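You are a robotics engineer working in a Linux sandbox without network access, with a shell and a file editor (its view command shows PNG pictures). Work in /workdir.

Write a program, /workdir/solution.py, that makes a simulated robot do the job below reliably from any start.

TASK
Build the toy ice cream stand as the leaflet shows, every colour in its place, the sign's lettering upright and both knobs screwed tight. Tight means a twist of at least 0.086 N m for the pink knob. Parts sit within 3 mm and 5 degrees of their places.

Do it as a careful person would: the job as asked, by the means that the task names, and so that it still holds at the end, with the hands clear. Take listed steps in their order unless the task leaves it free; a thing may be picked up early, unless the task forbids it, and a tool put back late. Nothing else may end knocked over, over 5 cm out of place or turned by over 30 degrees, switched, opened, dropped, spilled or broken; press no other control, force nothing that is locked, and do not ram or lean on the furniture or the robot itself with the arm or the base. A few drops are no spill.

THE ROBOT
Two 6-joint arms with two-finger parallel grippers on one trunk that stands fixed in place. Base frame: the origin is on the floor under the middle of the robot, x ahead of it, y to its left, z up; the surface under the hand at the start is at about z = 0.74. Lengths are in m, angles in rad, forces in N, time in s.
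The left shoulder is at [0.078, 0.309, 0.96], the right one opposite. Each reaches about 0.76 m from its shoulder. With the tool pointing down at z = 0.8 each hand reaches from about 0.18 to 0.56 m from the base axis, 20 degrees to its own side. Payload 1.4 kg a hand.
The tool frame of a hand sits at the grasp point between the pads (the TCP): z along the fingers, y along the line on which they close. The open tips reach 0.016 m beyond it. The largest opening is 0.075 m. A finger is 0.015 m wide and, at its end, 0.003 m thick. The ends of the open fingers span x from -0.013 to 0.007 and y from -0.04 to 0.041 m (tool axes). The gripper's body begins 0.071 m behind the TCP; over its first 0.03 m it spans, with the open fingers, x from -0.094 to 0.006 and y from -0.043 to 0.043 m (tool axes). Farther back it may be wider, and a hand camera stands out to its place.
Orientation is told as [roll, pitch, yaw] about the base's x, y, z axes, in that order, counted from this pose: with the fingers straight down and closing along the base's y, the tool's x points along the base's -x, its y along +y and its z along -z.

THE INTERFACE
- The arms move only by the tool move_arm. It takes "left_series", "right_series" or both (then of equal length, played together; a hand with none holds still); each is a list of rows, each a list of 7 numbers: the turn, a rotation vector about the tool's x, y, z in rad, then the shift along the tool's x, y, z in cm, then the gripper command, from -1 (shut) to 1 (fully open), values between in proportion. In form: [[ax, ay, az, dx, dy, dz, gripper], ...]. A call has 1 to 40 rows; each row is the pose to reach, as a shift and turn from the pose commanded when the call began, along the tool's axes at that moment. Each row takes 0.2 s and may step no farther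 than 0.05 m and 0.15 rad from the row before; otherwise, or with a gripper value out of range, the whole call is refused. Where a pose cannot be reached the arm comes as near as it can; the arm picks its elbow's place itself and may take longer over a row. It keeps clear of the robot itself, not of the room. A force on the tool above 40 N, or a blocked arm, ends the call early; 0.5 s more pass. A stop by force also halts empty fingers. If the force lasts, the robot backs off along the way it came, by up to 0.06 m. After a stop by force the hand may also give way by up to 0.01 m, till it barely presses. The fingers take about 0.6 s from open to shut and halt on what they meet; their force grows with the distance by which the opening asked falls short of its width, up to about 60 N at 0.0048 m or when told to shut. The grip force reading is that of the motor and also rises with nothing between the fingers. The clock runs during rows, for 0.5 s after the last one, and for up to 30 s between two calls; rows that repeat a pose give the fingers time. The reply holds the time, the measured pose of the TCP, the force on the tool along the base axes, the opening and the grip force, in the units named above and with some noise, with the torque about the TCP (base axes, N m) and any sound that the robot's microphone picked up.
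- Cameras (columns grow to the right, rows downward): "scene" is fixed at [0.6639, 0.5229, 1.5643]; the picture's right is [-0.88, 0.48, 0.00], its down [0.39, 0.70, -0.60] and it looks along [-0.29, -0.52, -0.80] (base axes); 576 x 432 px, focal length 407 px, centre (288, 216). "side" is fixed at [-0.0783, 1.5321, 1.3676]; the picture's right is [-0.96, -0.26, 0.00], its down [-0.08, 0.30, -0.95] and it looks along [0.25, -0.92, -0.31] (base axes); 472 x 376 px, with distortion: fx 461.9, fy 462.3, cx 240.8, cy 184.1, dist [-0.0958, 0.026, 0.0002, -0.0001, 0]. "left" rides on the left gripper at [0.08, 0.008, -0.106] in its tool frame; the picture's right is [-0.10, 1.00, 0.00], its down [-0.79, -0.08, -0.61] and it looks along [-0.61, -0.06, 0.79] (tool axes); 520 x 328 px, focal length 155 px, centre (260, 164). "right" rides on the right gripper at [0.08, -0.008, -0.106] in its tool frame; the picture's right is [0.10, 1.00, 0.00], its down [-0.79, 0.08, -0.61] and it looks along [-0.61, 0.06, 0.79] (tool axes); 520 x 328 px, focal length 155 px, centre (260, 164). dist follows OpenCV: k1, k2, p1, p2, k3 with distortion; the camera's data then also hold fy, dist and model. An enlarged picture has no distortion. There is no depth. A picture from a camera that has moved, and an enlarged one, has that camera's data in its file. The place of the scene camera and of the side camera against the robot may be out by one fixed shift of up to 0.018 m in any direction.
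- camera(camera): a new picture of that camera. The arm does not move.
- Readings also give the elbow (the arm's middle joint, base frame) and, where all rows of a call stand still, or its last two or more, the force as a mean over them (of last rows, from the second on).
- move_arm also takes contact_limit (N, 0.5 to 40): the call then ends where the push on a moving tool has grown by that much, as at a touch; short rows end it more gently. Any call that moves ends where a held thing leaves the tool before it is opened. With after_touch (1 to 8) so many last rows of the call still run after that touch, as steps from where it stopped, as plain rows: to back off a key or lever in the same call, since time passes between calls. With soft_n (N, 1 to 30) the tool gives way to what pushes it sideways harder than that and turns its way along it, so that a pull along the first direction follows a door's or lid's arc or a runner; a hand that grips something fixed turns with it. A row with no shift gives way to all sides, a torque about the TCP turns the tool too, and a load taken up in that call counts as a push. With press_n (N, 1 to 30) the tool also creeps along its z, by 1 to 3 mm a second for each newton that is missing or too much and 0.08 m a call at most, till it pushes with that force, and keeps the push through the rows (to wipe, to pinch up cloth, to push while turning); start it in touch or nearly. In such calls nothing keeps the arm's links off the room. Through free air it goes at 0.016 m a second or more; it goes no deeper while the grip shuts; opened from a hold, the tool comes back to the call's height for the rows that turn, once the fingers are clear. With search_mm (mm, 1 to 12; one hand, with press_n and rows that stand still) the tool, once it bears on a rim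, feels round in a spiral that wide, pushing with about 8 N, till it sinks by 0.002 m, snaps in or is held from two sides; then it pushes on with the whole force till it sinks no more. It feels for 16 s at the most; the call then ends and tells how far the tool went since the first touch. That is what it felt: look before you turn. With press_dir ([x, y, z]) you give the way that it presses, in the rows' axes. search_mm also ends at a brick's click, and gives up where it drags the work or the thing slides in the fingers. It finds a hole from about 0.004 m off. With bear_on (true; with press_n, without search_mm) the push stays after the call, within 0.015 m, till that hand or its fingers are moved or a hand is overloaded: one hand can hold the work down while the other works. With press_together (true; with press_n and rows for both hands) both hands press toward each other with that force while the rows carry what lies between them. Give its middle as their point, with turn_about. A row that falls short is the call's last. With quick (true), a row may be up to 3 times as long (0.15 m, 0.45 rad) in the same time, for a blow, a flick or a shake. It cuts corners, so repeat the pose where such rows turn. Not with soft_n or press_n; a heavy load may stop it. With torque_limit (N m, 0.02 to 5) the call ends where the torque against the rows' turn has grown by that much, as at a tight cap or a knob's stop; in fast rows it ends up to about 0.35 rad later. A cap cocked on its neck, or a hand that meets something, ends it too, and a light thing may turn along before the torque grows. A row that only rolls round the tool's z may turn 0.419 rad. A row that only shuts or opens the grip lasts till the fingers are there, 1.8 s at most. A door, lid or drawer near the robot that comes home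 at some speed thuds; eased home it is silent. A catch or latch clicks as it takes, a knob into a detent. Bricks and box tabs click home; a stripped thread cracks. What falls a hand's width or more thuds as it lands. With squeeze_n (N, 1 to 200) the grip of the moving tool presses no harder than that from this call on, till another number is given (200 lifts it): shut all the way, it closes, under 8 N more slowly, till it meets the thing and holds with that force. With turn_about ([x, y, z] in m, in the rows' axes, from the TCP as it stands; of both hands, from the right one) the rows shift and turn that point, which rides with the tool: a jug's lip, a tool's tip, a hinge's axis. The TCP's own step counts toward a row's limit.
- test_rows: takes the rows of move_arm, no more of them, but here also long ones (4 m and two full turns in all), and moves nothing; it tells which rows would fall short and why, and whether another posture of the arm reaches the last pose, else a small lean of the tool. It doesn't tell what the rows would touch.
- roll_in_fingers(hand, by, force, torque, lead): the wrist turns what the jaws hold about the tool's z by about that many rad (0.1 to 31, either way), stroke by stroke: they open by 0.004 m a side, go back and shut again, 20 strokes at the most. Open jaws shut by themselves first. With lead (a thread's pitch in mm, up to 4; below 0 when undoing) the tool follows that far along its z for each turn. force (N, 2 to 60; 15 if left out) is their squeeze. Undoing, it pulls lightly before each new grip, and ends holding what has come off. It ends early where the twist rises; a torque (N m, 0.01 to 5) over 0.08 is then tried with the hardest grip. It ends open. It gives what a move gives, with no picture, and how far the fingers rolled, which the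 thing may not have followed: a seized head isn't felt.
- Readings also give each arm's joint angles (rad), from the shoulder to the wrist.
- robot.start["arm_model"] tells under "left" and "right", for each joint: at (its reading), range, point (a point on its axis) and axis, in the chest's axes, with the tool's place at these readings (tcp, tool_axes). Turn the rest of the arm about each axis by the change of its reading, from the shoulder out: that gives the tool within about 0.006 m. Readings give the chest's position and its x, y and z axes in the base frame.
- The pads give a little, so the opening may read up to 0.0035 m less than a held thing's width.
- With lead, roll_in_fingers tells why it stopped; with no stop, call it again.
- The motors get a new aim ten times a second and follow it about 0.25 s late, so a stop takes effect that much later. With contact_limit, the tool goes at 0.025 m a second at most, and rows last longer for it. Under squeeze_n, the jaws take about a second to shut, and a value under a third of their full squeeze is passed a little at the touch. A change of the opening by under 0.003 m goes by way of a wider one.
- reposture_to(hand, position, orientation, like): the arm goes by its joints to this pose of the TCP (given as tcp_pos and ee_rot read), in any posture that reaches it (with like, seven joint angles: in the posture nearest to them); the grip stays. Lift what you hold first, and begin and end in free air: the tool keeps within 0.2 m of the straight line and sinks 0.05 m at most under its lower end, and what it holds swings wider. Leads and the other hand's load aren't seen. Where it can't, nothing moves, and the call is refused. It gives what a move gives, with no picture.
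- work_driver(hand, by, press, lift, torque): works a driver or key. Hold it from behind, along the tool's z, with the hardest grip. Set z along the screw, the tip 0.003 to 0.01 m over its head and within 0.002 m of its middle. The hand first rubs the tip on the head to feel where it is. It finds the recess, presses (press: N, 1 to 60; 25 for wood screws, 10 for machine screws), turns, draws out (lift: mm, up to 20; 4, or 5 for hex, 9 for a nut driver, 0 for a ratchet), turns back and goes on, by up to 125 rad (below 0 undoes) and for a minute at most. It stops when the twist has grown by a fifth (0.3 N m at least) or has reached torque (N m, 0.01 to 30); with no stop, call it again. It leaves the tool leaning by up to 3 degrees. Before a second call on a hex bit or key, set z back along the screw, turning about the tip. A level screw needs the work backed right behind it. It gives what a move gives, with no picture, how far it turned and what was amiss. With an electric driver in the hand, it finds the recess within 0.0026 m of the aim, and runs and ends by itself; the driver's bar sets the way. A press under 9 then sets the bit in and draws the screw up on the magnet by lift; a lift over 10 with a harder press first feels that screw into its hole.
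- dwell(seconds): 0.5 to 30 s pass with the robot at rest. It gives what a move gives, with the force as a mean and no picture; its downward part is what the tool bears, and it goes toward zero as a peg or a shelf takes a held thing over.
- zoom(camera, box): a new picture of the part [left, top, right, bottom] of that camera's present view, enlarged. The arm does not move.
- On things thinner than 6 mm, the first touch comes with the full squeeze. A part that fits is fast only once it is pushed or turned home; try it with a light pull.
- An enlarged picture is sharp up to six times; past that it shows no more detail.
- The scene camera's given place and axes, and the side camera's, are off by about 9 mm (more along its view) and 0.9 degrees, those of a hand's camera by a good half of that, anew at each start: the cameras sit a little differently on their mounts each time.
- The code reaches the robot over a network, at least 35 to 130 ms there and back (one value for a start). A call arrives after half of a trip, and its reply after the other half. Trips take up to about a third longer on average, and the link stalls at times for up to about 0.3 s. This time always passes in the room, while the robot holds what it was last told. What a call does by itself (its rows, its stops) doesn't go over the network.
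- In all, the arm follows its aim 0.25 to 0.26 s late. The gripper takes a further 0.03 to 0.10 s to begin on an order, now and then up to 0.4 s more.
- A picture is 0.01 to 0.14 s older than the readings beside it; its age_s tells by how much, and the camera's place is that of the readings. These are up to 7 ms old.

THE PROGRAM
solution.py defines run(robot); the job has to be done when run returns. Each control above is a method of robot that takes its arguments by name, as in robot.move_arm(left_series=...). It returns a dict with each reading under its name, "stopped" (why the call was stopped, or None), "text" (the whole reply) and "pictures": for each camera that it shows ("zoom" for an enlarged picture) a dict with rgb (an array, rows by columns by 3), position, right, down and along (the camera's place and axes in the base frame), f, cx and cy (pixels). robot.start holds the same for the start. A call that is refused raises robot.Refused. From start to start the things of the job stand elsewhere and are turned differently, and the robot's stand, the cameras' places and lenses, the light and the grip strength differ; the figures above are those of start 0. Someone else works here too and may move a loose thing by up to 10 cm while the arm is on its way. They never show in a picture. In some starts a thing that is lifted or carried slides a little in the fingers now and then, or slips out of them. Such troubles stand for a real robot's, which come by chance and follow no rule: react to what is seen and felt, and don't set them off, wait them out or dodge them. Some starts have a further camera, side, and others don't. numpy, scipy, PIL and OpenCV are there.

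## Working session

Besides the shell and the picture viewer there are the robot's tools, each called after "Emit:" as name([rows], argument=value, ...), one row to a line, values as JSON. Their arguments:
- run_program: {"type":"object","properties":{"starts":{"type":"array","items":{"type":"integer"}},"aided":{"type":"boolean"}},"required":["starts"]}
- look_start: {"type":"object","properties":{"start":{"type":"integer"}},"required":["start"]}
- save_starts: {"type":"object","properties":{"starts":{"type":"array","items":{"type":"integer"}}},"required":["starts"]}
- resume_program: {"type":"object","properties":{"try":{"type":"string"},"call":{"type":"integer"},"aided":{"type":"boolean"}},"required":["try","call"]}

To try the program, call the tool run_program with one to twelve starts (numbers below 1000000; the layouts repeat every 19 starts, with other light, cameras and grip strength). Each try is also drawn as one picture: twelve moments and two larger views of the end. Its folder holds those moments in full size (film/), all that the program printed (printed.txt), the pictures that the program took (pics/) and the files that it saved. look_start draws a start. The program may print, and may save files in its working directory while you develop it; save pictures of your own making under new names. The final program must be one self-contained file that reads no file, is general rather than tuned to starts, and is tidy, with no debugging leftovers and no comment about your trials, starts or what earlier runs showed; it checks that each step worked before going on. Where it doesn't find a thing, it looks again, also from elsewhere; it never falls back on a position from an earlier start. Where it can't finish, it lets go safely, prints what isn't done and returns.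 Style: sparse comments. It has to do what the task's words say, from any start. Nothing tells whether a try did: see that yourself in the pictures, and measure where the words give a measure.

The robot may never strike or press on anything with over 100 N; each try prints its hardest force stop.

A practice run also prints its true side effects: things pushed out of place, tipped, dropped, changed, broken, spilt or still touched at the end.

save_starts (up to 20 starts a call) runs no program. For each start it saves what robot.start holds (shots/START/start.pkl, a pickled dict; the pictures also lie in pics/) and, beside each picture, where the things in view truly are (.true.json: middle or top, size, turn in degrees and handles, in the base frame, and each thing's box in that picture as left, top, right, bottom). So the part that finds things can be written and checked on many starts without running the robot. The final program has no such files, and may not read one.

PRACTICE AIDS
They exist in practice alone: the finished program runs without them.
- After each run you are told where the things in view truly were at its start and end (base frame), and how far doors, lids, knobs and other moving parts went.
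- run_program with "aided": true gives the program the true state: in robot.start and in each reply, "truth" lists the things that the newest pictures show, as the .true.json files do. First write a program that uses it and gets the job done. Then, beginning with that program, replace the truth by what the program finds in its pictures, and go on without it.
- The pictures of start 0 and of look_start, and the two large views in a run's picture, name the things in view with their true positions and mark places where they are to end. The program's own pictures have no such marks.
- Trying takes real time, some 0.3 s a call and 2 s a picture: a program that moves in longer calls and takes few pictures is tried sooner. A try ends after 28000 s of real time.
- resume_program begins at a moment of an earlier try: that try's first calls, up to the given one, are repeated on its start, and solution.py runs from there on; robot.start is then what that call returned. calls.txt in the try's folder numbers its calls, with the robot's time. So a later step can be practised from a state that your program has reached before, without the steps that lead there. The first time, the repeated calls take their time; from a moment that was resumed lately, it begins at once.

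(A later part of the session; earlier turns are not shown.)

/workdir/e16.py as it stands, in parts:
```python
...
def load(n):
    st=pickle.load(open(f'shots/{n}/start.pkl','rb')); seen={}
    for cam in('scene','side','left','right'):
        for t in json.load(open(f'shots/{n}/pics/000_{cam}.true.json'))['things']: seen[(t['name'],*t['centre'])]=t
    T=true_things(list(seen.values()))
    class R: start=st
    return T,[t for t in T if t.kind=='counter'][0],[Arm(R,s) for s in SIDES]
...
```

```bash
cd /workdir && cat src/f_plan.py src/g_scene.py src/x_dev.py
```

```text
# ---------------------------------------------------------------- planning

PAD = np.array([-0.005, 0.0, 0.008])
TRUNK = (block("dark", 200, 435, 788, 858, -34), Pose(np.zeros(3)), None)
SHOULDER = lathe("dark", (55, -100), (55, 120))


def probes(piece, gap, need):
    """Points over a piece, and the room that they need."""
    return thinned(np.vstack([piece.vertices, piece.surface(1500)[0]]), gap, 300), need


FINGER_PROBES = {side: list(map(probes, FINGERS[side], (0.005, 0.007, 0.009), (0, 0.002, 0.004))) for side in (-1, 1)}
HAND_PROBES = list(map(probes, HAND + LENS, (0.012, 0.015, 0.015, 0.007, 0.01), (0.006, 0.01, 0.01, 0.004, 0.006)))


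def least_room(points, need, solids, least):
    """Lowers least to the distance of each row of points from the solids."""
    centre = points.mean(1)
    radius = norm(points - centre[:, None], axis=2).max()
    low, high = centre.min(0) - radius - 0.1, centre.max(0) + radius + 0.1
    for piece, pose, _ in solids:
        middle = pose(piece.centre)
        if (middle + piece.radius > low).all() and (middle - piece.radius < high).all():
            back = pose.inv()
            near = (piece.distance(back(centre)) - radius - need < least) & (least > -0.01)
            if near.any():
                least[near] = np.minimum(least[near], piece.distance(back(points[near])).min(1) - need)


class Space:
    """Where one arm can go among the solids, with its fingers this wide and maybe a load."""

    def __init__(self, arm, solids, width, load=None, floor=TABLE):
        self.arm, self.solids, self.floor = arm, solids, floor
        self.probes = [(points + [0, side * width / 2, 0], need) for side in (-1, 1) for points, need in FINGER_PROBES[side]]
        self.probes += HAND_PROBES + ([(load.local(load.shape.skin), 0.002)] if load else [])

    def readings(self, poses):
        """Roughly what the arm would read at these poses."""
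        reads = poses * self.arm.fingers.inv()
        middle = reads.p.mean(0)
        error = self.arm.bend.error(self.arm.chain.easy(middle), 0.0)
        return Pose(reads.p - error[:3], mat(-error[3:]) @ reads.R)

    def reach(self, poses):
        """The margin to the joints' limits."""
        reads = self.readings(poses)
        return self.arm.chain.solve(reads.p, reads.R)[1]

    def room(self, poses, most=0.03):
        """The least distance to anything, up to the most that matters."""
        reads, least = self.readings(poses), np.full(len(poses.p), most)
        for points, need in self.probes:
            placed = poses(points)
            np.minimum(least, placed[..., 2].min(1) - need - self.floor, out=least)
            least_room(placed, need, self.solids, least)
            least_room(reads(points), need, [TRUNK, (SHOULDER, Pose(self.arm.chain.base), None)], least)
        elbow, end, wrist = self.arm.chain.solve(poses.p, poses.R)[2]
        least_room(np.stack([wrist] + [end + (elbow - end) * k / 6 for k in range(6)], 1), 0.052, self.solids, least)
        return least

    def merit(self, poses, shifts, need=0.002):
        """How good each pose is, with its shifted copies; minus infinity where one is out of reach or blocked."""
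        reach = np.min([self.reach(poses.shifted(d)) for d in shifts], 0)
        room = np.where(reach > 0.03, 1.0, -1.0)
        for d in shifts:
            open_ = room > need
            if open_.any():
                room[open_] = np.minimum(room[open_], self.room(poses.shifted(d)[open_], 0.012))
        return np.where(room > need, np.minimum(reach, 0.35) / 0.35 + room / 0.008, -np.inf)

    def route(self, start, goal, margin=0.018):
        """A free way between two poses, by the lazy search of a roadmap."""
        rng, chain, n = np.random.default_rng(), self.arm.chain, 500
        ends = stack([start, goal])
        tight = self.room(ends) - 0.002

        def free(a, b):
            way = stack(between([a, b], 0.012, 0.06))
            away = norm(way.p[:, None] - ends.p, axis=2)
            return (self.reach(way) > min(0.02, self.reach(ends).min() - 0.01)).all() and \
                (self.room(way) > np.minimum(margin, (tight + 0.25 * away).min(1))).all()

        if free(start, goal):
            return [goal]
        pick = rng.integers(2, size=n)
        p = start.p + rng.uniform(-0.1, 1.1, (n, 1)) * (goal.p - start.p) + rng.normal(size=(n, 3)) * [0.07, 0.07, 0.02]
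        p[:, 2] += rng.uniform(0, 0.2, n)
        own = tool_axes(heading(p - chain.base) + rng.normal(size=n) * 0.4, rng.uniform(0.1, 1.0, n))
        R = np.where(rng.random((n, 1, 1)) < 0.5, own, ends.R[pick])
        close = [end.shifted(d * k) for end in (start, goal) for k in (0.03, 0.06, 0.1, 0.15)
                 for d in (UP, -end.R[:, 2], unit(UP + unit(chain.base - end.p)))]
        nodes = Pose(np.vstack([stack(close).p, p]), np.vstack([stack(close).R, R]))
        nodes = nodes[self.reach(nodes) > 0.05]
        nodes = nodes[self.room(nodes) > margin * 0.8]
        nodes = Pose(np.vstack([ends.p, nodes.p]), np.vstack([ends.R, nodes.R]))
        angle = np.arccos(np.clip((np.einsum("aij,bij->ab", nodes.R, nodes.R) - 1) / 2, -1, 1))
        length = np.hypot(norm(nodes.p[:, None] - nodes.p, axis=2), 0.15 * angle)
        cost, checked = length + length ** 2 * 0.5 + 0.02, set()
        for _ in range(600):
            before = dijkstra(cost, indices=0, return_predecessors=True)[1]
            if before[1] < 0:
                break
            path = [1]
            while path[0]:
                path.insert(0, before[path[0]])
            for a, b in zip(path, path[1:]):
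                if (a, b) not in checked:
                    if not free(nodes[a], nodes[b]):
                        cost[a, b] = cost[b, a] = 0
                        break
                    checked.add((a, b))
            else:
                return [nodes[k] for k in path[1:]]
        raise Trouble(f"no free way for the {self.arm.side} arm")


class Grasps:
    """The ways to hold a kind of thing: poses of the tool in its frame, by yaw and sort."""

    def __init__(self, kind):
        self.kind, self.shape, self.slack = kind, SHAPES[kind], 0.014 if kind == "sign" else 0.02
        sorts = [(tilt, *grip) for grip in self.shape.grips for tilt in np.radians(np.arange(-15, 76, 5))]
        tilt, x, height, self.width, cost = np.array(sorts).T
        self.cost = 1000 * cost + 1.5 * abs(tilt - 0.35) + 3 * np.maximum(tilt - 0.7, 0)
        count = 2 if kind == "sign" else self.shape.turns or 48
        self.yaws = np.arange(count) * 2 * np.pi / count
        R = rz(self.yaws)[:, None] @ tool_axes(0.0, tilt)
        self.poses = Pose(np.c_[x, 0 * x, height] - R @ PAD, R)

    def way_out(self, tools):
        """The direction in which the fingers come and go."""
        y = tools.R[..., 1]
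        return -tools.R[..., 2] if self.kind == "post" else unit(UP - y * y[..., 2:])

    def rate(self, arm, solids, pose, slack, depth=0.0):
        """The merit of each grasp on the thing at a pose, where it has to rise by depth to come free."""
        merit, tools = np.full((len(self.yaws), len(self.width)), -np.inf), pose * self.poses
        for width in set(self.width):
            chosen = np.broadcast_to(self.width == width, merit.shape)
            out = self.way_out(tools[chosen])
            shifts = [0 * UP, 0.025 * out, 0.05 * out] + [(depth + 0.012) * UP] * (depth > 0.02 or self.kind == "post")
            merit[chosen] = Space(arm, solids, min(width + slack, 0.075)).merit(tools[chosen], shifts)
        return merit


# ---------------------------------------------------------------- the scene

PARTS = {"sign": 1, "post": 2, "blue": 1, "purple": 1, "green": 1, "pink": 1, "yellow": 1, "brown": 1,
         "cherry": 1, "toffee": 1, "knob": 2, "cone": 3, "swirl": 1}
ORIGIN = Pose(np.zeros(3))


class Scene:
    """The arms, the cameras, and what is known of the things on the table."""

    def __init__(self, robot):
        self.arms = [Arm(robot, side) for side in SIDES]
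        self.fixed = [Camera(robot, name) for name in ("scene", "side") if name in robot.start["pictures"]]
        self.things, self.counter = [], None
        self.calibrated = []

    def solids(self, *without):
        return [solid for thing in self.things if thing not in without for solid in thing.solids()]

    def obstacles(self, arm, *without):
        return self.solids(arm.held, *without) + [s for other in self.arms if other is not arm for s in other.solids()]

    def view(self, camera, points, most=6.0):
        picture = camera.take(points, most)
        robot_debug.keep(camera.name, picture, self)  #dbg
        for arm in self.arms:
            if arm.camera is camera:
                arm.set_reading(camera_pose(picture) * arm.mount.inv())
        return View(picture, camera.frame, lambda: [s for arm in self.arms for s in arm.solids(arm.camera is camera)])

    def sees(self, camera, points, *without):
        """The share of these points that a camera has a clear view of."""
        view = View(camera.first, camera.frame)
        blockers = self.solids(*without) + [s for arm in self.arms for s in arm.solids(arm.camera is camera)]
        return (view.inside(view.pixels(points)) & ~view.hidden(points, blockers)).mean()

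    def travel(self, arm, goal, margin=0.018):
        space = Space(arm, self.obstacles(arm), max(arm.width, 0 if arm.held else arm.opening), arm.held, TABLE + 0.06)
        way = space.route(arm.pose, goal, margin)
        arm.residue = np.zeros(6)
        say("travel", arm.side, [w.p for w in way])  #dbg
        arm.arrive(*way)

    def choose_parking(self, arm):
        side = -arm.chain.sign
        spots = [Pose([x, y * side, 1.0], tool_axes(yaw * side, 0.1))
                 for x, y, yaw in ((0.24, 0.42, 0.3), (0.19, 0.5, 0.8), (0.11, 0.54, 1.3))]
        grid = np.array([[x, y, TABLE + z] for x in np.arange(0.2, 0.7, 0.04) for y in np.arange(-0.48, 0.45, 0.04)
                         for z in (0, 0.15)])
        view = View(self.fixed[0].first, self.fixed[0].frame)
        arm.parking = min(spots, key=lambda spot: view.hidden(grid, arm.solids(pose=spot)).mean())

    def park(self, arm):
        if norm(arm.pose.p - arm.parking.p) > 0.03:
            self.travel(arm, arm.parking)

    def register(self, camera, frame):
        """Fits an uncertain frame that carries the camera to the counter. Returns the picture's view if that worked."""
        corners = self.counter.pose(self.counter.shape.vertices)
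        local, cov, rng, best = frame.local, frame.cov, np.random.default_rng(0), (0, None)
        doubt = np.sqrt(np.diag(cov)[:3].max()) + np.sqrt(np.diag(cov)[3:].max()) * norm(corners[0] - frame.pose.p)
        view = self.view(camera, (corners[:, None] + cube(0, 0.005 + 1.2 * doubt)).reshape(-1, 3))
        local, cov = frame.local, frame.cov
        for k in range(12):
            x = rng.multivariate_normal(np.zeros(6), cov) * (k > 0)
            count, share = fit([view], [self.counter], self.solids, 6, {frame: local * Pose(x[:3], mat(x[3:]))})[view, self.counter]
            best = max(best, (share * min(1, count / 120), frame.local), key=lambda b: b[0])
            frame.local, frame.cov = local, cov
            if best[0] > 0.72:
                break
        say("register", camera.name, k, "%.2f" % best[0], "doubt %.4f" % doubt)  #dbg
        if best[0] < 0.5:
            return None
        if doubt > 0.012:
            frame.local = best[1]
            view = self.view(camera, corners)
            frame.local, frame.cov = local, cov
        fit([view], [self.counter], self.solids, 3, {frame: best[1]}, min(1, 0.002 / doubt))
        return view

    def calibrate(self, arm):
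        view = self.register(arm.camera, arm.hand)
        if view:
            say("  hand off", arm.side, arm.pose.minus(arm.true(arm.read)) * 1000)  #dbg
            arm.learn()
        return view

    def find_fingers(self, arm):
        """Measures where the fingers are against the hand's camera."""
        frame = Frame(ORIGIN, spread(0.005, 0.005, 0.005, 0.008, 0.008, 0.008))
        views, tips, report = [], [], {}
        for width in (0.03, 0.07):
            arm.open_to(width)
            tips = [Thing(f"tip{side}", Pose([0, side * arm.width / 2, 0]), None, frame) for side in (-1, 1)]
            view = self.view(arm.camera, arm.pose(cube(0, 1) * [0.015, width / 2 + 0.012, 0.018]))
            view.frame, view.screens = Frame(arm.camera.frame.local), list
            report = fit([view], tips, rounds=7)
            say("fingers", arm.side, frame.local.minus(ORIGIN) * 1000, list(report.values()))  #dbg
        if min(share for _, share in report.values()) < 0.4:
            return False
        arm.fingers = arm.fingers * frame.local
        arm.camera.frame.local = arm.fingers.inv() * arm.mount
        arm.set_reading(arm.read)
        return True

    def viewpoints(self, arm, point, heights, most):
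        """Free and varied poses of a hand from which its camera sees a point."""
        rng, n = np.random.default_rng(len(self.things)), 400
        yaw = heading(point - arm.chain.base) + rng.uniform(-0.7, 0.7, n)
        p = point * [1, 1, 0] - rz(yaw)[..., 0] * rng.uniform(0, 0.14, (n, 1)) + np.outer(rng.uniform(*heights, n), UP)
        poses = Pose(p, tool_axes(yaw + rng.uniform(-0.2, 0.2, n), rng.uniform(0.1, 0.7, n)))
        space = Space(arm, self.obstacles(arm), 0.075, arm.held, TABLE + 0.06)
        poses = poses[space.reach(poses) > 0.15]
        poses = poses[space.room(poses) > 0.028] if len(poses.p) else poses
        if not len(poses.p):
            return []
        marks = np.c_[poses.p, 0.1 * poses.R.reshape(-1, 9)]
        return [poses[(marks == mark).all(1).argmax()] for mark in thinned(marks, 0.02, most)]

    def find_counter(self):
        area = np.array([[x, y, TABLE] for x in (0.2, 0.7) for y in (-0.35, 0.35)])
        for camera in self.fixed[:1] + [arm.camera for arm in self.arms] + self.fixed[1:]:
            rated = []
            for _, found in find([self.view(camera, area)], "counter", [])[:2]:
                view = self.view(camera, found.pose(found.shape.vertices * [1.15, 1.3, 1]))
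                for turn in (0, np.pi):
                    thing = Thing("counter", found.pose * Pose([0, 0, 0], rz(turn)))
                    thing.loosen(0.01, 0.015, 0.025, 0.04)
                    fit([view.frozen()], [thing], rounds=6)
                    rated.append((belief([view], thing, [])[1], thing))
                score, thing = max(rated, key=lambda r: r[0])
                say("counter", camera.name, [round(r[0], 2) for r in rated], thing.pose.p, thing.pose.yaw)  #dbg
                if score > 0.4:
                    place = view.at_height(view.pixels(thing.pose.p), TABLE)
                    self.counter = Thing("counter", Pose(place, rz(thing.pose.yaw)))
                    self.things.append(self.counter)
                    return
        raise Trouble("the counter was not found")

    def prepare(self):
        for arm in self.arms:
            self.choose_parking(arm)
            arm.move(Pose([*arm.pose.p[:2] * [0.9, 1], 1.0], arm.pose.R), arm.parking, rest=1)
        self.find_counter()
        for camera in self.fixed:
            if self.register(camera, camera.frame):
                self.calibrated.append(camera)
                camera.frame.cov = None
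        self.survey()
        for arm in self.arms:
            for pose in self.viewpoints(arm, self.counter.centre, (0.85, 0.93), 3):
                self.travel(arm, pose, 0.025)
                self.calibrate(arm)
                if not arm.fingers.p.any():
                    self.find_fingers(arm)
            self.park(arm)

    def overview(self):
        """Close pictures of the whole table from the fixed cameras."""
        tiles = [cube(0, 1) * [0.25, 0.19, 0.02] + [0.44, y, TABLE + 0.02] for y in (-0.32, 0, 0.3)]
        return [self.view(camera, tile).frozen() for camera in self.calibrated for tile in tiles]

    def look_from(self, arm, x, y, yaw, tilt):
        """A picture of the table from high above it."""
        side = -arm.chain.sign
        arm.residue = np.zeros(6)
        arm.move(Pose([x, y * side, 1.03], tool_axes(yaw * side, tilt)), rest=1)
        if not self.calibrate(arm):
            return []
        return [self.view(arm.camera, cube(0, 1) * [0.2, 0.27, 0.02] + [0.43, 0.2 * side, TABLE]).frozen()]

    def survey(self):
        views = self.overview()
        for arm in self.arms:
            for spot in ((0.27, 0.3, -0.3, 0.1), (0.33, 0.15, -0.15, 0.15), (0.42, 0.32, 0.0, 0.3)):
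                views += self.look_from(arm, *spot)
            arm.move(arm.parking)
        self.recognise(views)

    def recognise(self, views):
        for kind, count in PARTS.items():
            for score, thing in find(views, kind, self.solids()):
                if score > 0.25 and sum(t.kind == kind for t in self.things) < count and not overlaps(thing, self.solids()):
                    self.things.append(thing)

    def look(self, arm, points, things, fixed_too=True, wide=False):
        """Fits the hand and these things to fresh pictures. Returns the share of each thing's outline that was found."""
        views = [self.view(arm.camera, points)]
        if wide:
            views.append(self.view(arm.camera, self.counter.pose(self.counter.shape.vertices)))
        for camera in self.calibrated * fixed_too:
            if self.sees(camera, points.mean(0) + (points - points.mean(0)) / 2, *things) > 0.2:
                views.append(self.view(camera, points))
                views[-1].frame = Frame(ORIGIN, spread(0.0015, 0.0015, 0.002, 0.0005, 0.0005, 0.001), camera.frame)
        report = fit(views, things, self.solids)
        robot_debug.draw(views, things, self)  #dbg
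        found = {}
        for thing in things:
            count, share = np.array([report[view, thing] for view in views]).T
            found[thing] = count @ share / (count.sum() + 5)
        say("  look", " ".join(f"{t.kind}:{found[t]:.2f}" + str([report[v, t][0] for v in views]) for t in things), "hand", arm.pose.minus(arm.true(arm.read)) * 1000)  #dbg
        return found


import pickle, time, sys, traceback, os
D = np.radians
KIND={'toy ice cream counter':'counter','toy cone':'cone','toy cream swirl':'swirl','toy cherry':'cherry','toy toffee stick':'toffee','green post':'post','ice cream sign':'sign',**{c+' toy scoop':c for c in 'pink yellow blue brown green purple'.split()}}
class Spy:
    """Logs every call."""
    def __init__(s, robot):
        global robot_debug
        robot_debug = s
        s.r = robot; s.start = robot.start; s.Refused = robot.Refused; s.log = []; s.truth = {}; s.n = 0; s.t = 0; s.views = []; s.scene = None; s.nd = 0
        s.take(robot.start); s.f = open('dbg.txt', 'w'); s.t0 = time.time()
    def take(s, r):
        if r.get('truth'): s.last = r['truth']; s.truth_n = s.n
    def __getattr__(s, name):
        if name.startswith('__') or name == 'last': raise AttributeError(name)
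        def f(**k):
            r = getattr(s.r, name)(**k); s.n += 1
            s.t = r.get('time_s', s.t); s.take(r)
            s.log.append((name, k, {a: b for a, b in r.items() if a != 'pictures'}))
            extra = [l for l in r['text'].split('\n') if not l.startswith(('left_', 'right_', 'chest', 'time_s', 'taken')) and 'joints allow' not in l and 'of its own' not in l and 'as much as was asked' not in l]
            if extra: say('   >>', name, ' | '.join(extra)[:400])
            return r
        return f
    def keep(s, name, pic, scene):
        s.scene = scene; P = camera_pose(pic); cam = [c for c in scene.fixed + [a.camera for a in scene.arms] if c.name == name][0]
        s.views.append(dict(cam=name, n=s.n, rgb=cv2.imencode('.jpg', pic['rgb'], [1, 97])[1], p=P.p, R=P.R, f=pic['f'], c=np.array([pic['cx'], pic['cy']]) - .5, truth=getattr(s, 'last', None),
            est=(cam.frame.pose.p, cam.frame.pose.R), arms={a.side: (a.pose.p, a.pose.R, a.width) for a in scene.arms}, things=[(t.kind, t.pose.p, t.pose.R) for t in scene.things]))
    def draw(s, views, things, scene):
        ims = []
        for v in views:
            im = np.uint8(v.rgb).copy()
            for t in things:
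                for p in Outline(v, t, scene.solids(), gap=8).pixels: cv2.circle(im, tuple(np.int32(p * 16)), 13, (0, 255, 0), -1, 16, 4)
            ims.append(cv2.resize(im, (int(im.shape[1] * 328 / im.shape[0]), 328), interpolation=cv2.INTER_AREA))
        cv2.imwrite('L%04d.jpg' % s.n, np.hstack(ims)[:, :, ::-1])
    def mark(s, b):
        s.nd += 1; stash(b, 'm%02d' % s.nd); s.save()
    def save(s):
        pickle.dump((s.log, s.views), open('log.pkl', 'wb'))
def say(*a):
    s = robot_debug
    np.set_printoptions(precision=3 if a and a[0] in ('travel',) else 1 if any(isinstance(x, np.ndarray) and abs(x).max() > 1.2 for x in a) else 4, suppress=True, linewidth=300, legacy='1.25')
    print(f'[{s.n} {s.t:.0f}]', *a, file=s.f, flush=True)
def true_things():
    out = []
    for t in getattr(robot_debug, 'last', []):
        if t['name'] in KIND:
            th = Thing(KIND[t['name']], Pose([*t['centre'][:2], t['centre'][2] - SHAPES[KIND[t['name']]].centre[2]], rz(D(t['yaw'])))); th.tilt = t['tilt']; out.append(th)
    return out
def gauge():
    C = [t for t in true_things() if t.kind == 'counter']
    if C: robot_debug.C = C[0]
    return robot_debug.scene.counter.pose * robot_debug.C.pose.inv()
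def check(thing):
    if not true_things(): return
    G = gauge(); T = [t for t in true_things() if t.kind == thing.kind]
    if T:
        t = min(T, key=lambda t: norm(G(t.centre) - thing.centre))
        say('    truth-est', thing.kind, (G(t.centre) - thing.centre) * 1000, 'tilt', t.tilt, 'est %.1f' % np.degrees(thing.pose.lean), 'dyaw %.1f' % np.degrees(wrap((G * t.pose).yaw - thing.pose.yaw, np.pi / 2)) if thing.shape.turns else '', 'age', robot_debug.n - robot_debug.truth_n)
def aided_recognise(self, views):
    """Truth for all but the knobs."""
    first = len(self.things) == 1
    if first:
        seen = {(t['name'], *t['centre']): t for t in robot_debug.start['truth']}
        for d in robot_debug.views: seen.update({(t['name'], *t['centre']): t for t in d['truth']})
        robot_debug.last = list(seen.values())
    else: robot_debug.camera(camera='scene')
    G = gauge(); T = true_things()
    for t in T:
        if t.kind == 'counter': continue
        if any(x.kind == t.kind and norm(G(t.centre) - x.centre) < 0.012 for x in self.things): continue
        if t.tilt > 8: say('FALLEN', t.kind, t.centre, t.tilt); raise SystemError('fallen')
        if sum(x.kind == t.kind for x in self.things) >= PARTS[t.kind]:
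            old = [x for x in self.loose() if x.kind == t.kind and not any(u.kind == t.kind and norm(G(u.centre) - x.centre) < 0.012 for u in T)]
            if not old: continue
            self.things.remove(old[0])
        self.things.append(Thing(t.kind, G * t.pose))
        if not first: say('refound', t.kind, t.centre)
    if first:
        a, b = [t for t in self.things if t.kind == 'post']
        self.things.append(Thing('holder', Pose([*(a.pose.p + b.pose.p)[:2] / 2, TABLE], rz(heading(b.pose.p - a.pose.p)))))
    if sum(x.kind == 'knob' for x in self.things) < 2:
        f = find(views, 'knob', self.solids()); say('knobs', [(round(s, 2), t.pose.p) for s, t in f[:3]])
        for s, t in f:
            if sum(x.kind == 'knob' for x in self.things) < 2 and not overlaps(t, self.solids()): self.things.append(t)
def stash(b, name):
    robot = robot_debug; cams = b.fixed + [a.camera for a in b.arms]
    class P(pickle.Pickler):
        def persistent_id(s, o):
            if o is robot: return 'robot'
            if isinstance(o, type) and o.__name__ in globals() and globals()[o.__name__] is o and o.__module__ == Pose.__module__: return 'cls ' + o.__name__
            if isinstance(o, Shape): return 'shape ' + [k for k, v in SHAPES.items() if v is o][0]
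    P(open(name + '.pkl', 'wb'), 2).dump(b); say('STASH', name, 'call', robot.n)
def unstash(path):
    class U(pickle.Unpickler):
        def persistent_load(s, i): return robot_debug if i == 'robot' else globals()[i[4:]] if i[0] == 'c' else SHAPES[i[6:]]
    b = U(open(path, 'rb')).load(); robot_debug.scene = b; return b
def guarded(go):
    def run(robot):
        robot = Spy(robot)
        try: go(robot)
        except Exception: say(traceback.format_exc()); print(traceback.format_exc()[-300:])
        finally: robot.save(); say('real %.0f s' % (time.time() - robot.t0))
    return run
```

View /workdir/runs/021_start6/film.png

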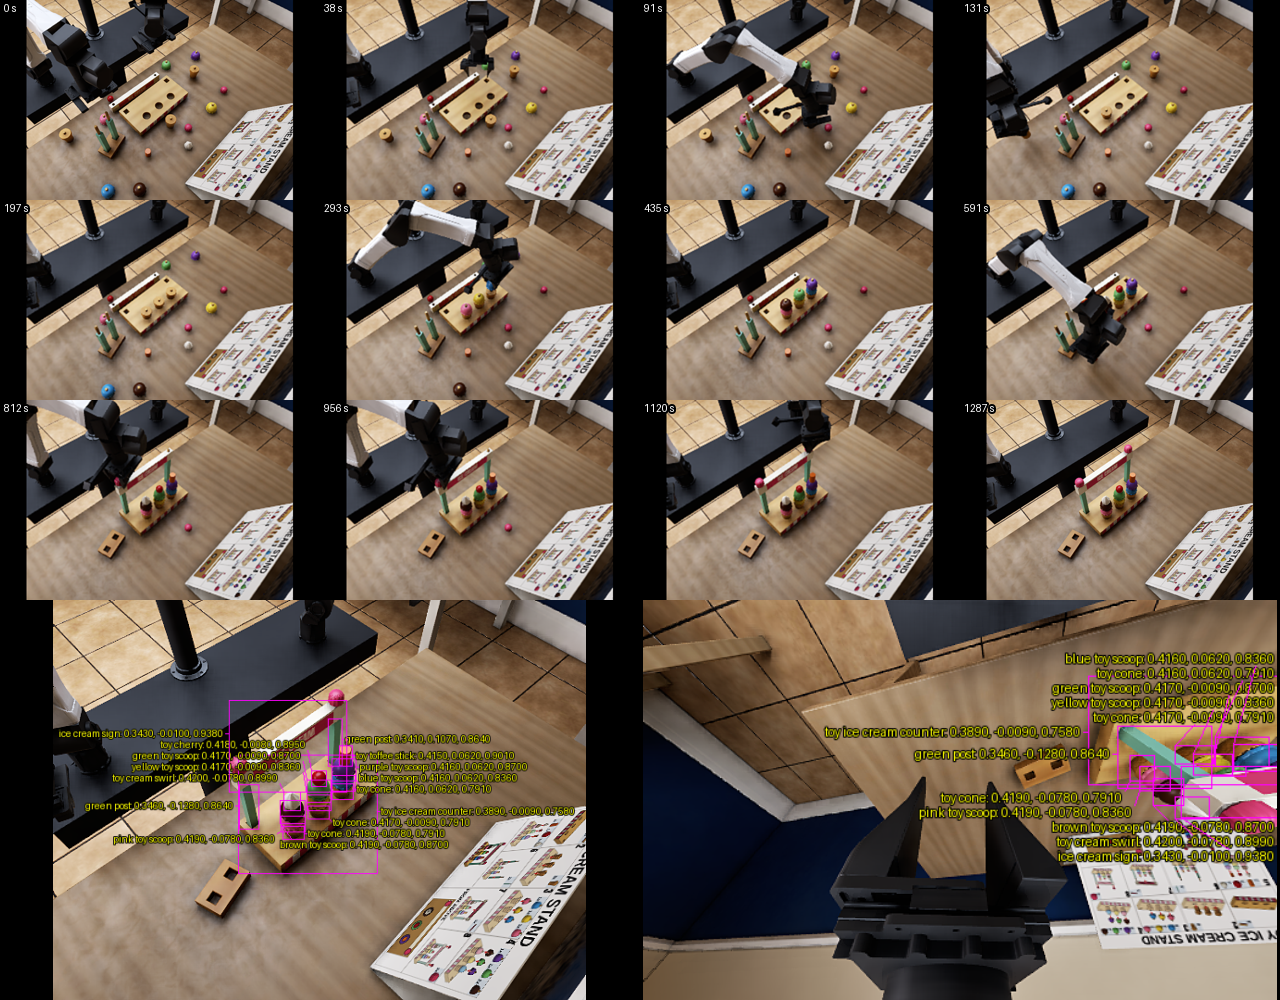

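```bash
cd /workdir; for s in 0 12; do echo == $s; grep -E "choose|TROUBLE|real|FALLEN|refound|knobs" runs/021_start$s/dbg.txt | cut -c1-170 | uniq | head -40; done; tail -n 40 runs/021_start12/dbg.txt | cut -c1-220
```

```text
== 0
[36 29] knobs [(0.65, array([0.4888, 0.2188, 0.74  ])), (0.62, array([0.5476, 0.3615, 0.7402]))]
[58 70] choose cone left 4.8 tilt 20 grip [ 0.  0. 50.] lean 0.00  [0.3 0.1 0.8]
[82 104] choose cone right 4.8 tilt 20 grip [ 0.  0. 50.] lean 0.00  [0.3 0.  0.8]
[107 144] choose cone left 4.8 tilt 20 grip [ 0.  0. 50.] lean 0.00  [ 0.3 -0.   0.8]
[133 181] choose pink right 4.2 tilt 20 grip [ 0.  0. 21.] lean 0.00  [0.3 0.1 0.8]
[156 220] choose yellow left 4.2 tilt 20 grip [ 0.  0. 21.] lean 0.00  [0.3 0.  0.8]
[178 264] choose blue left 4.2 tilt 20 grip [ 0.  0. 21.] lean 0.00  [ 0.3 -0.   0.8]
[203 299] choose brown right 3.4 tilt 10 grip [ 0.  0. 21.] lean 0.00  [0.3 0.1 0.8]
[226 341] choose green left 4.2 tilt 20 grip [ 0.  0. 21.] lean 0.00  [0.3 0.  0.8]
[250 395] choose purple left 4.2 tilt 20 grip [ 0.  0. 21.] lean 0.00  [ 0.3 -0.   0.8]
[273 438] choose swirl left 2.6 tilt 0 grip [ 0.  0. 17.] lean 0.00  [0.3 0.1 0.9]
[298 477] choose cherry right 3.1 tilt 10 grip [ 0.  0. 19.] lean 0.00  [0.3 0.  0.9]
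[321 519] choose toffee right 4.7 tilt 20 grip [ 0.  0. 22.] lean 0.00  [ 0.3 -0.   0.9]
[343 559] choose post right 4.3 tilt 35 grip [  0.   0. 140.] lean 0.00  [0.4 0.1 0.8]
[367 593] choose post right 4.4 tilt 30 grip [  0.   0. 140.] lean 0.00  [ 0.4 -0.1  0.8]
[389 625] TROUBLE no way to bring the sign
[397 636] TROUBLE no way to bring the sign
[404 636] TROUBLE no way to bring the sign
[411 636] TROUBLE no way to bring the sign
[418 636] TROUBLE no way to bring the sign
[425 636] TROUBLE no way to bring the sign
[432 636] TROUBLE no way to bring the sign
[439 636] TROUBLE no way to bring the sign
[446 636] TROUBLE no way to bring the sign
[453 636] TROUBLE no way to bring the sign
[460 636] TROUBLE no way to bring the sign
[467 636] TROUBLE no way to bring the sign
[474 636] TROUBLE no way to bring the sign
[481 636] TROUBLE no way to bring the sign
[483 636] real 1689 s
== 12
[36 29] knobs [(0.59, array([ 0.6114, -0.0003,  0.7397])), (0.59, array([ 0.6115, -0.0002,  0.7398])), (0.57, array([0.5918, 0.1026, 0.7397]))]
[58 72] choose cone left 4.8 tilt 20 grip [ 0.  0. 50.] lean 0.00  [ 0.4 -0.   0.8]
[82 103] choose cone left 4.6 tilt 25 grip [ 0.  0. 50.] lean 0.00  [ 0.4 -0.1  0.8]
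[107 134] choose cone right 4.0 tilt 40 grip [ 0.  0. 50.] lean 0.00  [ 0.4 -0.2  0.8]
[113 152] TROUBLE the fingers did not get to the cone
[121 158] choose cone right 3.5 tilt 45 grip [ 0.  0. 50.] lean 0.00  [ 0.4 -0.2  0.8]
[146 189] choose pink right 4.2 tilt 20 grip [ 0.  0. 21.] lean 0.00  [ 0.4 -0.   0.8]
[169 222] choose yellow left 3.6 tilt 35 grip [ 0.  0. 21.] lean 0.00  [ 0.4 -0.1  0.8]
[192 266] choose blue right 4.0 tilt 20 grip [  0.   0. 140.] lean 0.00 RELAY [ 0.3 -0.4  0.7]
[197 284] TROUBLE the post is not where it was
[205 288] FALLEN post [ 0.585 -0.331  0.851] 10
    if t.tilt > 8: say('FALLEN', t.kind, t.centre, t.tilt); raise SystemError('fallen')
[205 288] real 630 s
[177 241]   width 0.0435 0.043
[178 242] travel left [array([0.527, 0.007, 0.873]), array([ 0.438, -0.097,  0.909]), array([ 0.431, -0.11 ,  0.874])]
[182 254]   look yellow:0.77[69, 56, 65] counter:0.97[112, 102, 137] cone:0.78[0, 0, 22] pink:0.96[86, 95, 80] cone:0.84[24, 14, 74] cone:0.71[59, 39, 69] hand [ 0.3 -0.1  0.1  2.   2.8  0.2]
[182 254]     truth-est yellow [ 0.0353  0.2804 -0.2524] tilt 0 est 0.2  age 0
[185 258]   look yellow:0.78[97, 64] counter:0.96[71, 128] cone:0.77[0, 21] pink:0.96[99, 41] cone:0.87[18, 81] cone:0.58[35, 64] hand [ 0.0681  0.0572  0.0278  0.0255  0.0982 -0.8002]
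[185 258]     truth-est yellow [ 0.0436 -0.2399  0.09  ] tilt 0 est 0.2  age 0
[185 258]   aim [-0.2  0.4 19.4  0.6  3.   1. ]
[186 262]   down [-0.2  0.3 -0.3 -0.8  3.4 -0.9] [0.4 0.7 1.9]
[186 262]     truth-est yellow [-0.026  -1.1155  0.7955] tilt 0 est 0.2  age 0
[187 263]   home [ 0.3 -0.  -0.4 -1.9  1.  -0.9] [0.  0.5 3.6]
[192 266]   look yellow:0.91[117, 40, 96] counter:0.92[124, 135, 140] cone:0.79[0, 11, 17] pink:0.94[112, 102, 51] cone:0.87[46, 15, 86] cone:0.70[18, 16, 30] hand [-0.0762  0.0022 -0.2873  0.1773  0.5448  0.8998]
[192 266]   confirm [  -0.3   -0.3    0.1    5.2   -0.2 1569.4]
[192 266]     truth-est yellow [ 0.0735 -0.4911 -0.6034] tilt 0 est 0.3  age 0
[192 266] STASH m06 call 192
[192 266] choose blue right 4.0 tilt 20 grip [  0.   0. 140.] lean 0.00 RELAY [ 0.3 -0.4  0.7]
[192 266] travel left [array([0.363, 0.027, 0.942]), array([0.305, 0.294, 0.949]), array([0.19, 0.5 , 1.  ])]
[193 281] travel right [array([ 0.564, -0.351,  0.938])]
[197 284]   look post:0.83[137, 69, 117] post:0.14[136, 82, 100] hand [ 0.  -1.5  0.7  2.   0.6 -3. ]
[197 284] TROUBLE the post is not where it was
[197 284] travel right [array([ 0.24, -0.42,  1.  ])]
[205 288] FALLEN post [ 0.585 -0.331  0.851] 10
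[205 288] Traceback (most recent call last):
  File "solution.py", line 1774, in run
    try: go(robot)
         ~~^^^^^^^
  File "solution.py", line 1782, in run
    b=Builder(robot); b.prepare(); robot.mark(b); b.build()
                                                  ~~~~~~~^^
  File "solution.py", line 1658, in build
    self.review()
    ~~~~~~~~~~~^^
  File "solution.py", line 1779, in <lambda>
    Scene.review=lambda self: self.recognise(self.overview())
                              ~~~~~~~~~~~~~~^^^^^^^^^^^^^^^^^
  File "solution.py", line 1745, in aided_recognise
    if t.tilt > 8: say('FALLEN', t.kind, t.centre, t.tilt); raise SystemError('fallen')
                                                            ^^^^^^^^^^^^^^^^^^^^^^^^^^^
SystemError: fallen

[205 288] real 630 s
```

```bash
cd /workdir && ls runs/021_start12/ | tail -30 | tr '\n' ' '; ls runs/021_start12/pics | tail -30 | tr '\n' ' '; for s in 6 7; do echo == $s; grep -E "choose|TROUBLE|real|FALLEN|refound|knobs|stroke" runs/021_start$s/dbg.txt | cut -c1-150 | uniq | head -40; done
```

```text
L0125.jpg L0127.jpg L0135.jpg L0139.jpg L0146.jpg L0150.jpg L0152.jpg L0159.jpg L0162.jpg L0169.jpg L0173.jpg L0175.jpg L0182.jpg L0185.jpg L0192.jpg L0197.jpg calls.txt dbg.txt film film.png log.pkl m01.pkl m02.pkl m03.pkl m04.pkl m05.pkl m06.pkl pics printed.txt solution.py 211_zoom.json 211_zoom.png 212_zoom.json 212_zoom.png 217_zoom.json 217_zoom.png 218_zoom.json 218_zoom.png 219_zoom.json 219_zoom.png 223_zoom.json 223_zoom.png 224_zoom.json 224_zoom.png 225_zoom.json 225_zoom.png 227_zoom.json 227_zoom.png 228_zoom.json 228_zoom.png 229_zoom.json 229_zoom.png 230_zoom.json 230_zoom.png 231_zoom.json 231_zoom.png 232_zoom.json 232_zoom.png 233_scene.json 233_scene.png == 6
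[36 32] knobs [(0.68, array([0.5412, 0.2561, 0.7401])), (0.64, array([ 0.5661, -0.0026,  0.7399]))]
[58 72] choose cone right 4.8 tilt 20 grip [ 0.  0. 50.] lean 0.00  [ 0.4 -0.1  0.8]
[83 109] choose cone right 4.8 tilt 20 grip [ 0.  0. 50.] lean 0.00  [ 0.4 -0.   0.8]
[108 150] choose cone left 4.8 tilt 20 grip [ 0.  0. 50.] lean 0.00  [0.4 0.  0.8]
[132 185] choose pink right 4.2 tilt 20 grip [ 0.  0. 21.] lean 0.00  [ 0.4 -0.1  0.8]
[154 222] choose yellow left 4.2 tilt 20 grip [ 0.  0. 21.] lean 0.00  [ 0.4 -0.   0.8]
[177 258] choose blue right 4.2 tilt 20 grip [ 0.  0. 21.] lean 0.00  [0.4 0.  0.8]
[202 307] choose brown right 3.9 tilt 25 grip [ 0.  0. 21.] lean 0.00  [ 0.4 -0.1  0.8]
[226 344] choose green right 4.2 tilt 20 grip [ 0.  0. 21.] lean 0.00  [ 0.4 -0.   0.8]
[251 388] choose purple left 4.2 tilt 20 grip [ 0.  0. 21.] lean 0.00  [0.4 0.  0.8]
[272 427] choose swirl right 1.6 tilt 40 grip [ 0.  0. 17.] lean 0.00  [ 0.4 -0.1  0.9]
[295 471] choose cherry right 2.7 tilt 20 grip [ 0.  0. 16.] lean 0.00  [ 0.4 -0.   0.9]
[319 515] choose toffee right 4.4 tilt 25 grip [ 0.  0. 22.] lean 0.00  [0.4 0.  0.9]
[323 528] TROUBLE the toffee is not where it was
[331 556] refound toffee [ 0.514 -0.224  0.759]
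[331 556] choose toffee right 4.4 tilt 25 grip [ 0.  0. 22.] lean 0.00  [0.4 0.  0.9]
[356 622] choose post right 4.1 tilt 30 grip [  0.   0. 140.] lean 0.00  [ 0.4 -0.2  0.8]
[382 658] choose post right 4.4 tilt 30 grip [  0.   0. 140.] lean 0.00  [0.3 0.1 0.8]
[407 699] choose sign left 4.0 tilt 25 grip [ 0.  0. 24.] lean 0.00  [ 0.3 -0.   0.9]
[433 751] choose knob left 3.3 tilt 35 grip [ 0.   0.  15.5] lean 0.00  [ 0.3 -0.2  1. ]
[455 793] stroke right tilt 10 [ 0.  0. 13.] span 150
[542 1013] choose knob left 3.4 tilt 30 grip [ 0.   0.  15.5] lean 0.00  [0.3 0.1 1. ]
[570 1053] stroke left tilt 15 [ 0.  0. 13.] span 150
[659 1287] real 2936 s
== 7
[36 30] knobs [(0.63, array([ 0.5487, -0.1421,  0.7401])), (0.61, array([0.6109, 0.1359, 0.7402]))]
[58 69] choose cone right 4.8 tilt 20 grip [ 0.  0. 50.] lean 0.00  [ 0.4 -0.   0.8]
[62 84] TROUBLE the cone is not where it was
[70 90] refound cone [0.326 0.198 0.773]
[70 90] choose cone left 4.8 tilt 20 grip [ 0.  0. 50.] lean 0.00  [ 0.4 -0.   0.8]
[93 125] choose cone left 4.8 tilt 20 grip [ 0.  0. 50.] lean 0.00  [ 0.4 -0.1  0.8]
[118 168] choose cone right 4.4 tilt 35 grip [ 0.  0. 50.] lean 0.00  [ 0.4 -0.2  0.8]
[144 206] choose pink right 4.2 tilt 20 grip [ 0.  0. 21.] lean 0.00  [ 0.4 -0.   0.8]
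[167 238] choose yellow left 4.2 tilt 20 grip [ 0.  0. 21.] lean 0.00  [ 0.4 -0.1  0.8]
[193 278] choose blue right 4.2 tilt 20 grip [ 0.  0. 21.] lean 0.00  [ 0.4 -0.2  0.8]
[219 317] choose brown right 4.2 tilt 20 grip [ 0.  0. 21.] lean 0.00  [ 0.4 -0.   0.8]
[244 351] choose green left 4.2 tilt 20 grip [ 0.  0. 21.] lean 0.00  [ 0.4 -0.1  0.8]
[268 399] choose purple left 3.8 tilt 30 grip [ 0.  0. 21.] lean 0.00  [ 0.4 -0.2  0.8]
[293 450] choose swirl left 2.5 tilt 20 grip [ 0.  0. 17.] lean 0.00  [ 0.4 -0.   0.9]
[318 489] choose cherry right 3.1 tilt 10 grip [ 0.  0. 19.] lean 0.00  [ 0.4 -0.1  0.9]
[343 531] choose toffee right 4.6 tilt 20 grip [ 0.  0. 22.] lean 0.00  [ 0.4 -0.2  0.9]
[368 575] choose post right 3.8 tilt 30 grip [  0.   0. 140.] lean 0.00  [0.5 0.  0.8]
[393 606] choose post right 4.4 tilt 30 grip [  0.   0. 140.] lean 0.00  [ 0.4 -0.2  0.8]
[418 653] choose sign right 3.6 tilt 35 grip [ 0.  0. 24.] lean 0.00  [ 0.5 -0.1  0.9]
[443 698] choose knob left 3.5 tilt 30 grip [ 0.   0.  15.5] lean 0.00  [0.5 0.  1. ]
[471 736] stroke left tilt 40 [ 0.   0.  15.5] span 135
[568 974] choose knob right 3.7 tilt 20 grip [ 0.   0.  15.5] lean 0.00  [ 0.4 -0.2  1. ]
[596 1040] stroke right tilt 15 [ 0.  0. 13.] span 150
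[685 1266] real 2954 s
```

View /workdir/runs/021_start12/L0197.jpg

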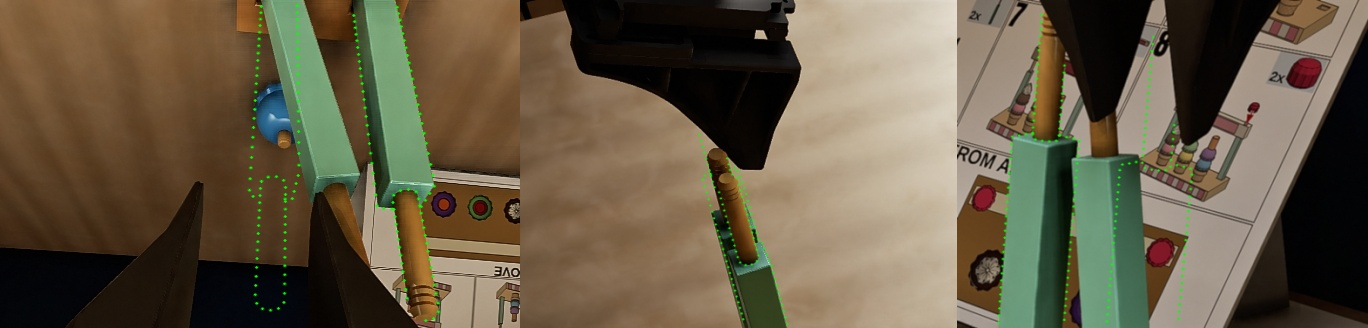

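```bash
cd /workdir && cat > t1.py <<'E'
import pickle,sys
log,views=pickle.load(open(sys.argv[1]+'/log.pkl','rb'))
last=None
for n,(name,k,r) in enumerate(log,1):
    if r.get('truth'):
        P=[(t['centre'],t['tilt']) for t in r['truth'] if t['name']==sys.argv[2]]
        if P and P!=last: print(n,r.get('time_s'),name,k.get('camera'),P)
        if P: last=P
E
python3 t1.py runs/021_start12 'green post' | cut -c1-200 | head -40; sed -n '/^\[107 134\] choose/,/^\[146 189\] choose/p' runs/021_start12/dbg.txt | cut -c1-200
```

```text
1 2.7 move_arm None [([0.585, -0.292, 0.851], 0), ([0.585, -0.348, 0.851], 0)]
156 210.6 move_arm None [([0.585, -0.292, 0.851], 0), ([0.585, -0.331, 0.851], 10)]
[107 134] choose cone right 4.0 tilt 40 grip [ 0.  0. 50.] lean 0.00  [ 0.4 -0.2  0.8]
[107 134] travel left [array([0.375, 0.215, 0.932]), array([0.264, 0.424, 0.996]), array([0.19, 0.5 , 1.  ])]
[108 144] travel right [array([ 0.46 , -0.261,  0.94 ]), array([ 0.689, -0.165,  0.842])]
[112 149]   look cone:0.63[98, 88, 77] hand [-1.6 -4.7 -3.5 -1.2  0.6 -5.4]
[112 149]     truth-est cone [-0.8847 -0.9016 -0.1455] tilt 0 est 0.1  age 0
[113 152] TROUBLE the fingers did not get to the cone
[113 152] travel right [array([ 0.523, -0.228,  0.958]), array([ 0.37 , -0.321,  0.976]), array([ 0.24, -0.42,  1.  ])]
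[121 158] choose cone right 3.5 tilt 45 grip [ 0.  0. 50.] lean 0.00  [ 0.4 -0.2  0.8]
[121 158] travel right [array([ 0.438, -0.246,  0.947]), array([ 0.691, -0.167,  0.842])]
[125 165]   look cone:0.62[104, 100, 59] hand [-0.1 -2.5 -0.6  0.  -0.5 -2.7]
[125 165]     truth-est cone [-0.1347 -0.2476 -0.1868] tilt 0 est 0.2  age 0
[127 168]   look cone:0.56[104] hand [-0.0311 -0.3882  0.137  -0.0165  0.0428 -0.4677]
[127 168]     truth-est cone [-0.5001 -0.9318 -0.1807] tilt 0 est 0.2  age 0
[128 170]   at grasp [ 0.1 -0.3  0.1  2.5  0.3 -0.5]
[129 172]   width 0.0428 0.044
[130 173] travel right [array([ 0.536, -0.194,  0.879]), array([ 0.426, -0.188,  0.852])]
[135 176]   look cone:0.56[89, 61, 65, 72] counter:0.94[183, 220, 218, 199] cone:0.84[21, 48, 33, 39] cone:0.83[66, 46, 79, 61] hand [-0.2  0.8 -0.6  0.3 -0.4  2.4]
[135 176]     truth-est cone [0.9 0.8 3.1] tilt 1 est 1.0  age 0
[139 181]   look cone:0.59[93, 67, 68] counter:0.92[175, 212, 191] cone:0.76[8, 33, 38] cone:0.83[74, 79, 61] hand [-0.3  0.3 -0.1 -0.3  1.6  0.5]
[139 181]     truth-est cone [-0.   1.   2.7] tilt 1 est 0.6  age 0
[139 181]   aim [ 0.6  1.7 29.8  6.1 -8.  -1.1]
[140 185]   down [-0.1 -0.   4.8 -3.5  2.4 -2.4] [-2.1 -0.2  2.1]
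[140 185]     truth-est cone [0.3 0.4 2.7] tilt 0 est 0.2  age 0
[141 186]   home [ 1.  -0.1 -2.7 -1.8 -1.5  1. ] [-1.3  0.5  1.5]
[146 189]   look cone:0.80[71, 56, 86] counter:0.94[161, 223, 189] cone:0.78[43, 71, 41] hand [-0.1 -0.3 -0.6 -1.2  1.3 -0.7]
[146 189]   confirm [ 1.   0.5  0.   2.  -0.3  3.8]
[146 189]     truth-est cone [ 0.2818  0.0517 -0.5274] tilt 0 est 0.1  age 0
[146 189] STASH m04 call 146
[146 189] choose pink right 4.2 tilt 20 grip [ 0.  0. 21.] lean 0.00  [ 0.4 -0.   0.8]
```

```bash
cd /workdir && sed -n '/^\[146 189\] choose/,/^\[169 222\] choose/p' runs/021_start12/dbg.txt | cut -c1-200 | head -20; python3 - <<'E'
import pickle
log,views=pickle.load(open('/workdir/runs/021_start12/log.pkl','rb'))
for n in range(146,158):
    name,k,r=log[n-1]
    print(n,name,k.get('camera'),r.get('time_s'),r.get('right_tcp_pos'),r.get('right_ee_rot'),r.get('right_force'),[(t['centre'],t['tilt']) for t in r.get('truth',[]) if t['name']=='green post'])
print(log[112][2]['right_tcp_pos'], log[112][2]['right_force'], log[107+1][2]['right_tcp_pos'], log[112][1])
E
```

```text
[146 189] choose pink right 4.2 tilt 20 grip [ 0.  0. 21.] lean 0.00  [ 0.4 -0.   0.8]
[146 189] travel right [array([ 0.44 , -0.247,  0.878]), array([ 0.513, -0.435,  0.816])]
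[150 198]   look pink:0.92[80, 81, 105] hand [ 0.8573 -0.6679 -0.2692 -0.5461 -0.0989 -0.1891]
[150 198]     truth-est pink [ 0.7934  0.3751 -0.0537] tilt 0 est 0.0  age 0
[152 201]   look pink:0.92[83] hand [ 0.0387  0.0411 -0.3014 -0.0855  0.5954  0.1416]
[152 201]     truth-est pink [ 0.8778  0.5315 -0.0656] tilt 0 est 0.0  age 0
[153 202]   at grasp [-0.1  0.2  0.7  2.2  0.6 -0.5]
[154 204]   width 0.0436 0.043
[155 205] travel right [array([ 0.488, -0.218,  0.876]), array([ 0.427, -0.048,  0.877])]
[159 211]   look pink:0.87[95, 45, 54] counter:0.91[151, 329, 100] cone:0.84[75, 46, 64] cone:0.75[0, 60, 40] cone:0.81[90, 56, 62] hand [ 0.3 -0.3 -0.8 -2.8  0.5 -1.3]
[159 211]     truth-est pink [0.3105 0.1758 0.1251] tilt 1 est 1.1  age 0
[162 215]   look pink:0.84[112, 54] counter:0.95[108, 100] cone:0.80[56, 64] cone:0.78[0, 41] cone:0.77[77, 65] hand [ 0.7 -0.9  0.5 -1.4 -1.7 -0.7]
[162 215]     truth-est pink [ 0.2359  0.242  -0.1587] tilt 1 est 0.1  age 0
[162 215]   aim [ 0.9 -0.4 20.7  0.4 -1.2 -5.9]
[163 218]   down [ 0.4 -0.3  0.2  0.9 -4.8  0.2] [ 0.3 -0.2  1.8]
[163 218]     truth-est pink [-0.2289  0.1574  0.2896] tilt 1 est 0.3  age 0
[164 219]   home [ 0.4 -0.  -0.4  0.9 -4.7  1.2] [0.8 0.6 5.2]
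[169 222]   look pink:0.95[142, 48, 78] counter:0.93[161, 124, 133] cone:0.77[24, 11, 22] cone:0.67[58, 9, 69] hand [-0.3  0.2 -0.4 -0.2 -0.4 -1.3]
[169 222]   confirm [-0.  -0.1 -0.  -3.2  7.  -6. ]
[169 222]     truth-est pink [-0.0416 -0.1241 -0.4759] tilt 0 est 0.4  age 0
146 zoom side None None None None [([0.585, -0.292, 0.851], 0), ([0.585, -0.348, 0.851], 0)]
147 move_arm None 198.4 [0.5141, -0.4354, 0.8189] [-0.061, -0.361, 0.96] [-0.8, 1.3, 0.8] [([0.585, -0.292, 0.851], 0), ([0.585, -0.348, 0.851], 0)]
148 zoom right None None None None [([0.585, -0.292, 0.851], 0), ([0.585, -0.348, 0.851], 0)]
149 zoom scene None None None None [([0.585, -0.292, 0.851], 0), ([0.585, -0.348, 0.851], 0)]
150 zoom side None None None None [([0.585, -0.292, 0.851], 0), ([0.585, -0.348, 0.851], 0)]
151 move_arm None 200.8 [0.5127, -0.4385, 0.7901] [-0.058, -0.36, 0.957] [-0.5, -0.8, 0.4] [([0.585, -0.292, 0.851], 0), ([0.585, -0.348, 0.851], 0)]
152 zoom right None None None None [([0.585, -0.292, 0.851], 0), ([0.585, -0.348, 0.851], 0)]
153 move_arm None 202.5 [0.5123, -0.4371, 0.7685] [-0.056, -0.36, 0.953] [0.7, 0.7, 1.1] [([0.585, -0.292, 0.851], 0), ([0.585, -0.348, 0.851], 0)]
154 move_arm None 204.1 [0.5116, -0.4369, 0.7665] [-0.051, -0.358, 0.951] [1.1, -1.5, 0.4] [([0.585, -0.292, 0.851], 0), ([0.585, -0.348, 0.851], 0)]
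155 move_arm None 205.3 [0.5099, -0.4356, 0.7956] [-0.038, -0.354, 0.949] [3.9, -1.7, -1.0] [([0.585, -0.292, 0.851], 0), ([0.585, -0.348, 0.851], 0)]
156 move_arm None 210.6 [0.4228, -0.0351, 0.88] [0.051, -0.4, -0.14] [-1.8, -1.1, 0.6] [([0.585, -0.292, 0.851], 0), ([0.585, -0.331, 0.851], 10)]
157 zoom right None None None None [([0.585, -0.292, 0.851], 0), ([0.585, -0.331, 0.851], 10)]
[0.6934, -0.1498, 0.8346] [6.0, 0.5, 0.3] [0.6856, -0.1632, 0.8513] {'right_series': [[-0.006551425625215801, -0.007319062046079685, -0.0033894401052854644, -0.08558545551420327, 0.4475613063845474, 0.4528605942943603, 0.7066666666666668], [-0.013102851250431579, -0.01463812409215932, -0.006778880210570907, -0.17117091102842874, 0.8951226127690892, 0.905721188588729, 0.7066666666666668], [-0.01307720926618796, -0.014618468734186154, -0.006789175179253023, 0.19242775920707, 0.8950567012821931, 1.2974765460509852, 0.7066666666666668], [-0.0130515672818006, -0.014598813375222269, -0.006799470145685612, 0.5560264294425465, 0.8949907897953024, 1.6892319035132415, 0.7066666666666668], [-0.013025925297269486, -0.0145791580152678, -0.006809765109868683, 0.9196250996780453, 0.8949248783084007, 2.0809872609755002, 0.7066666666666668]]}
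```

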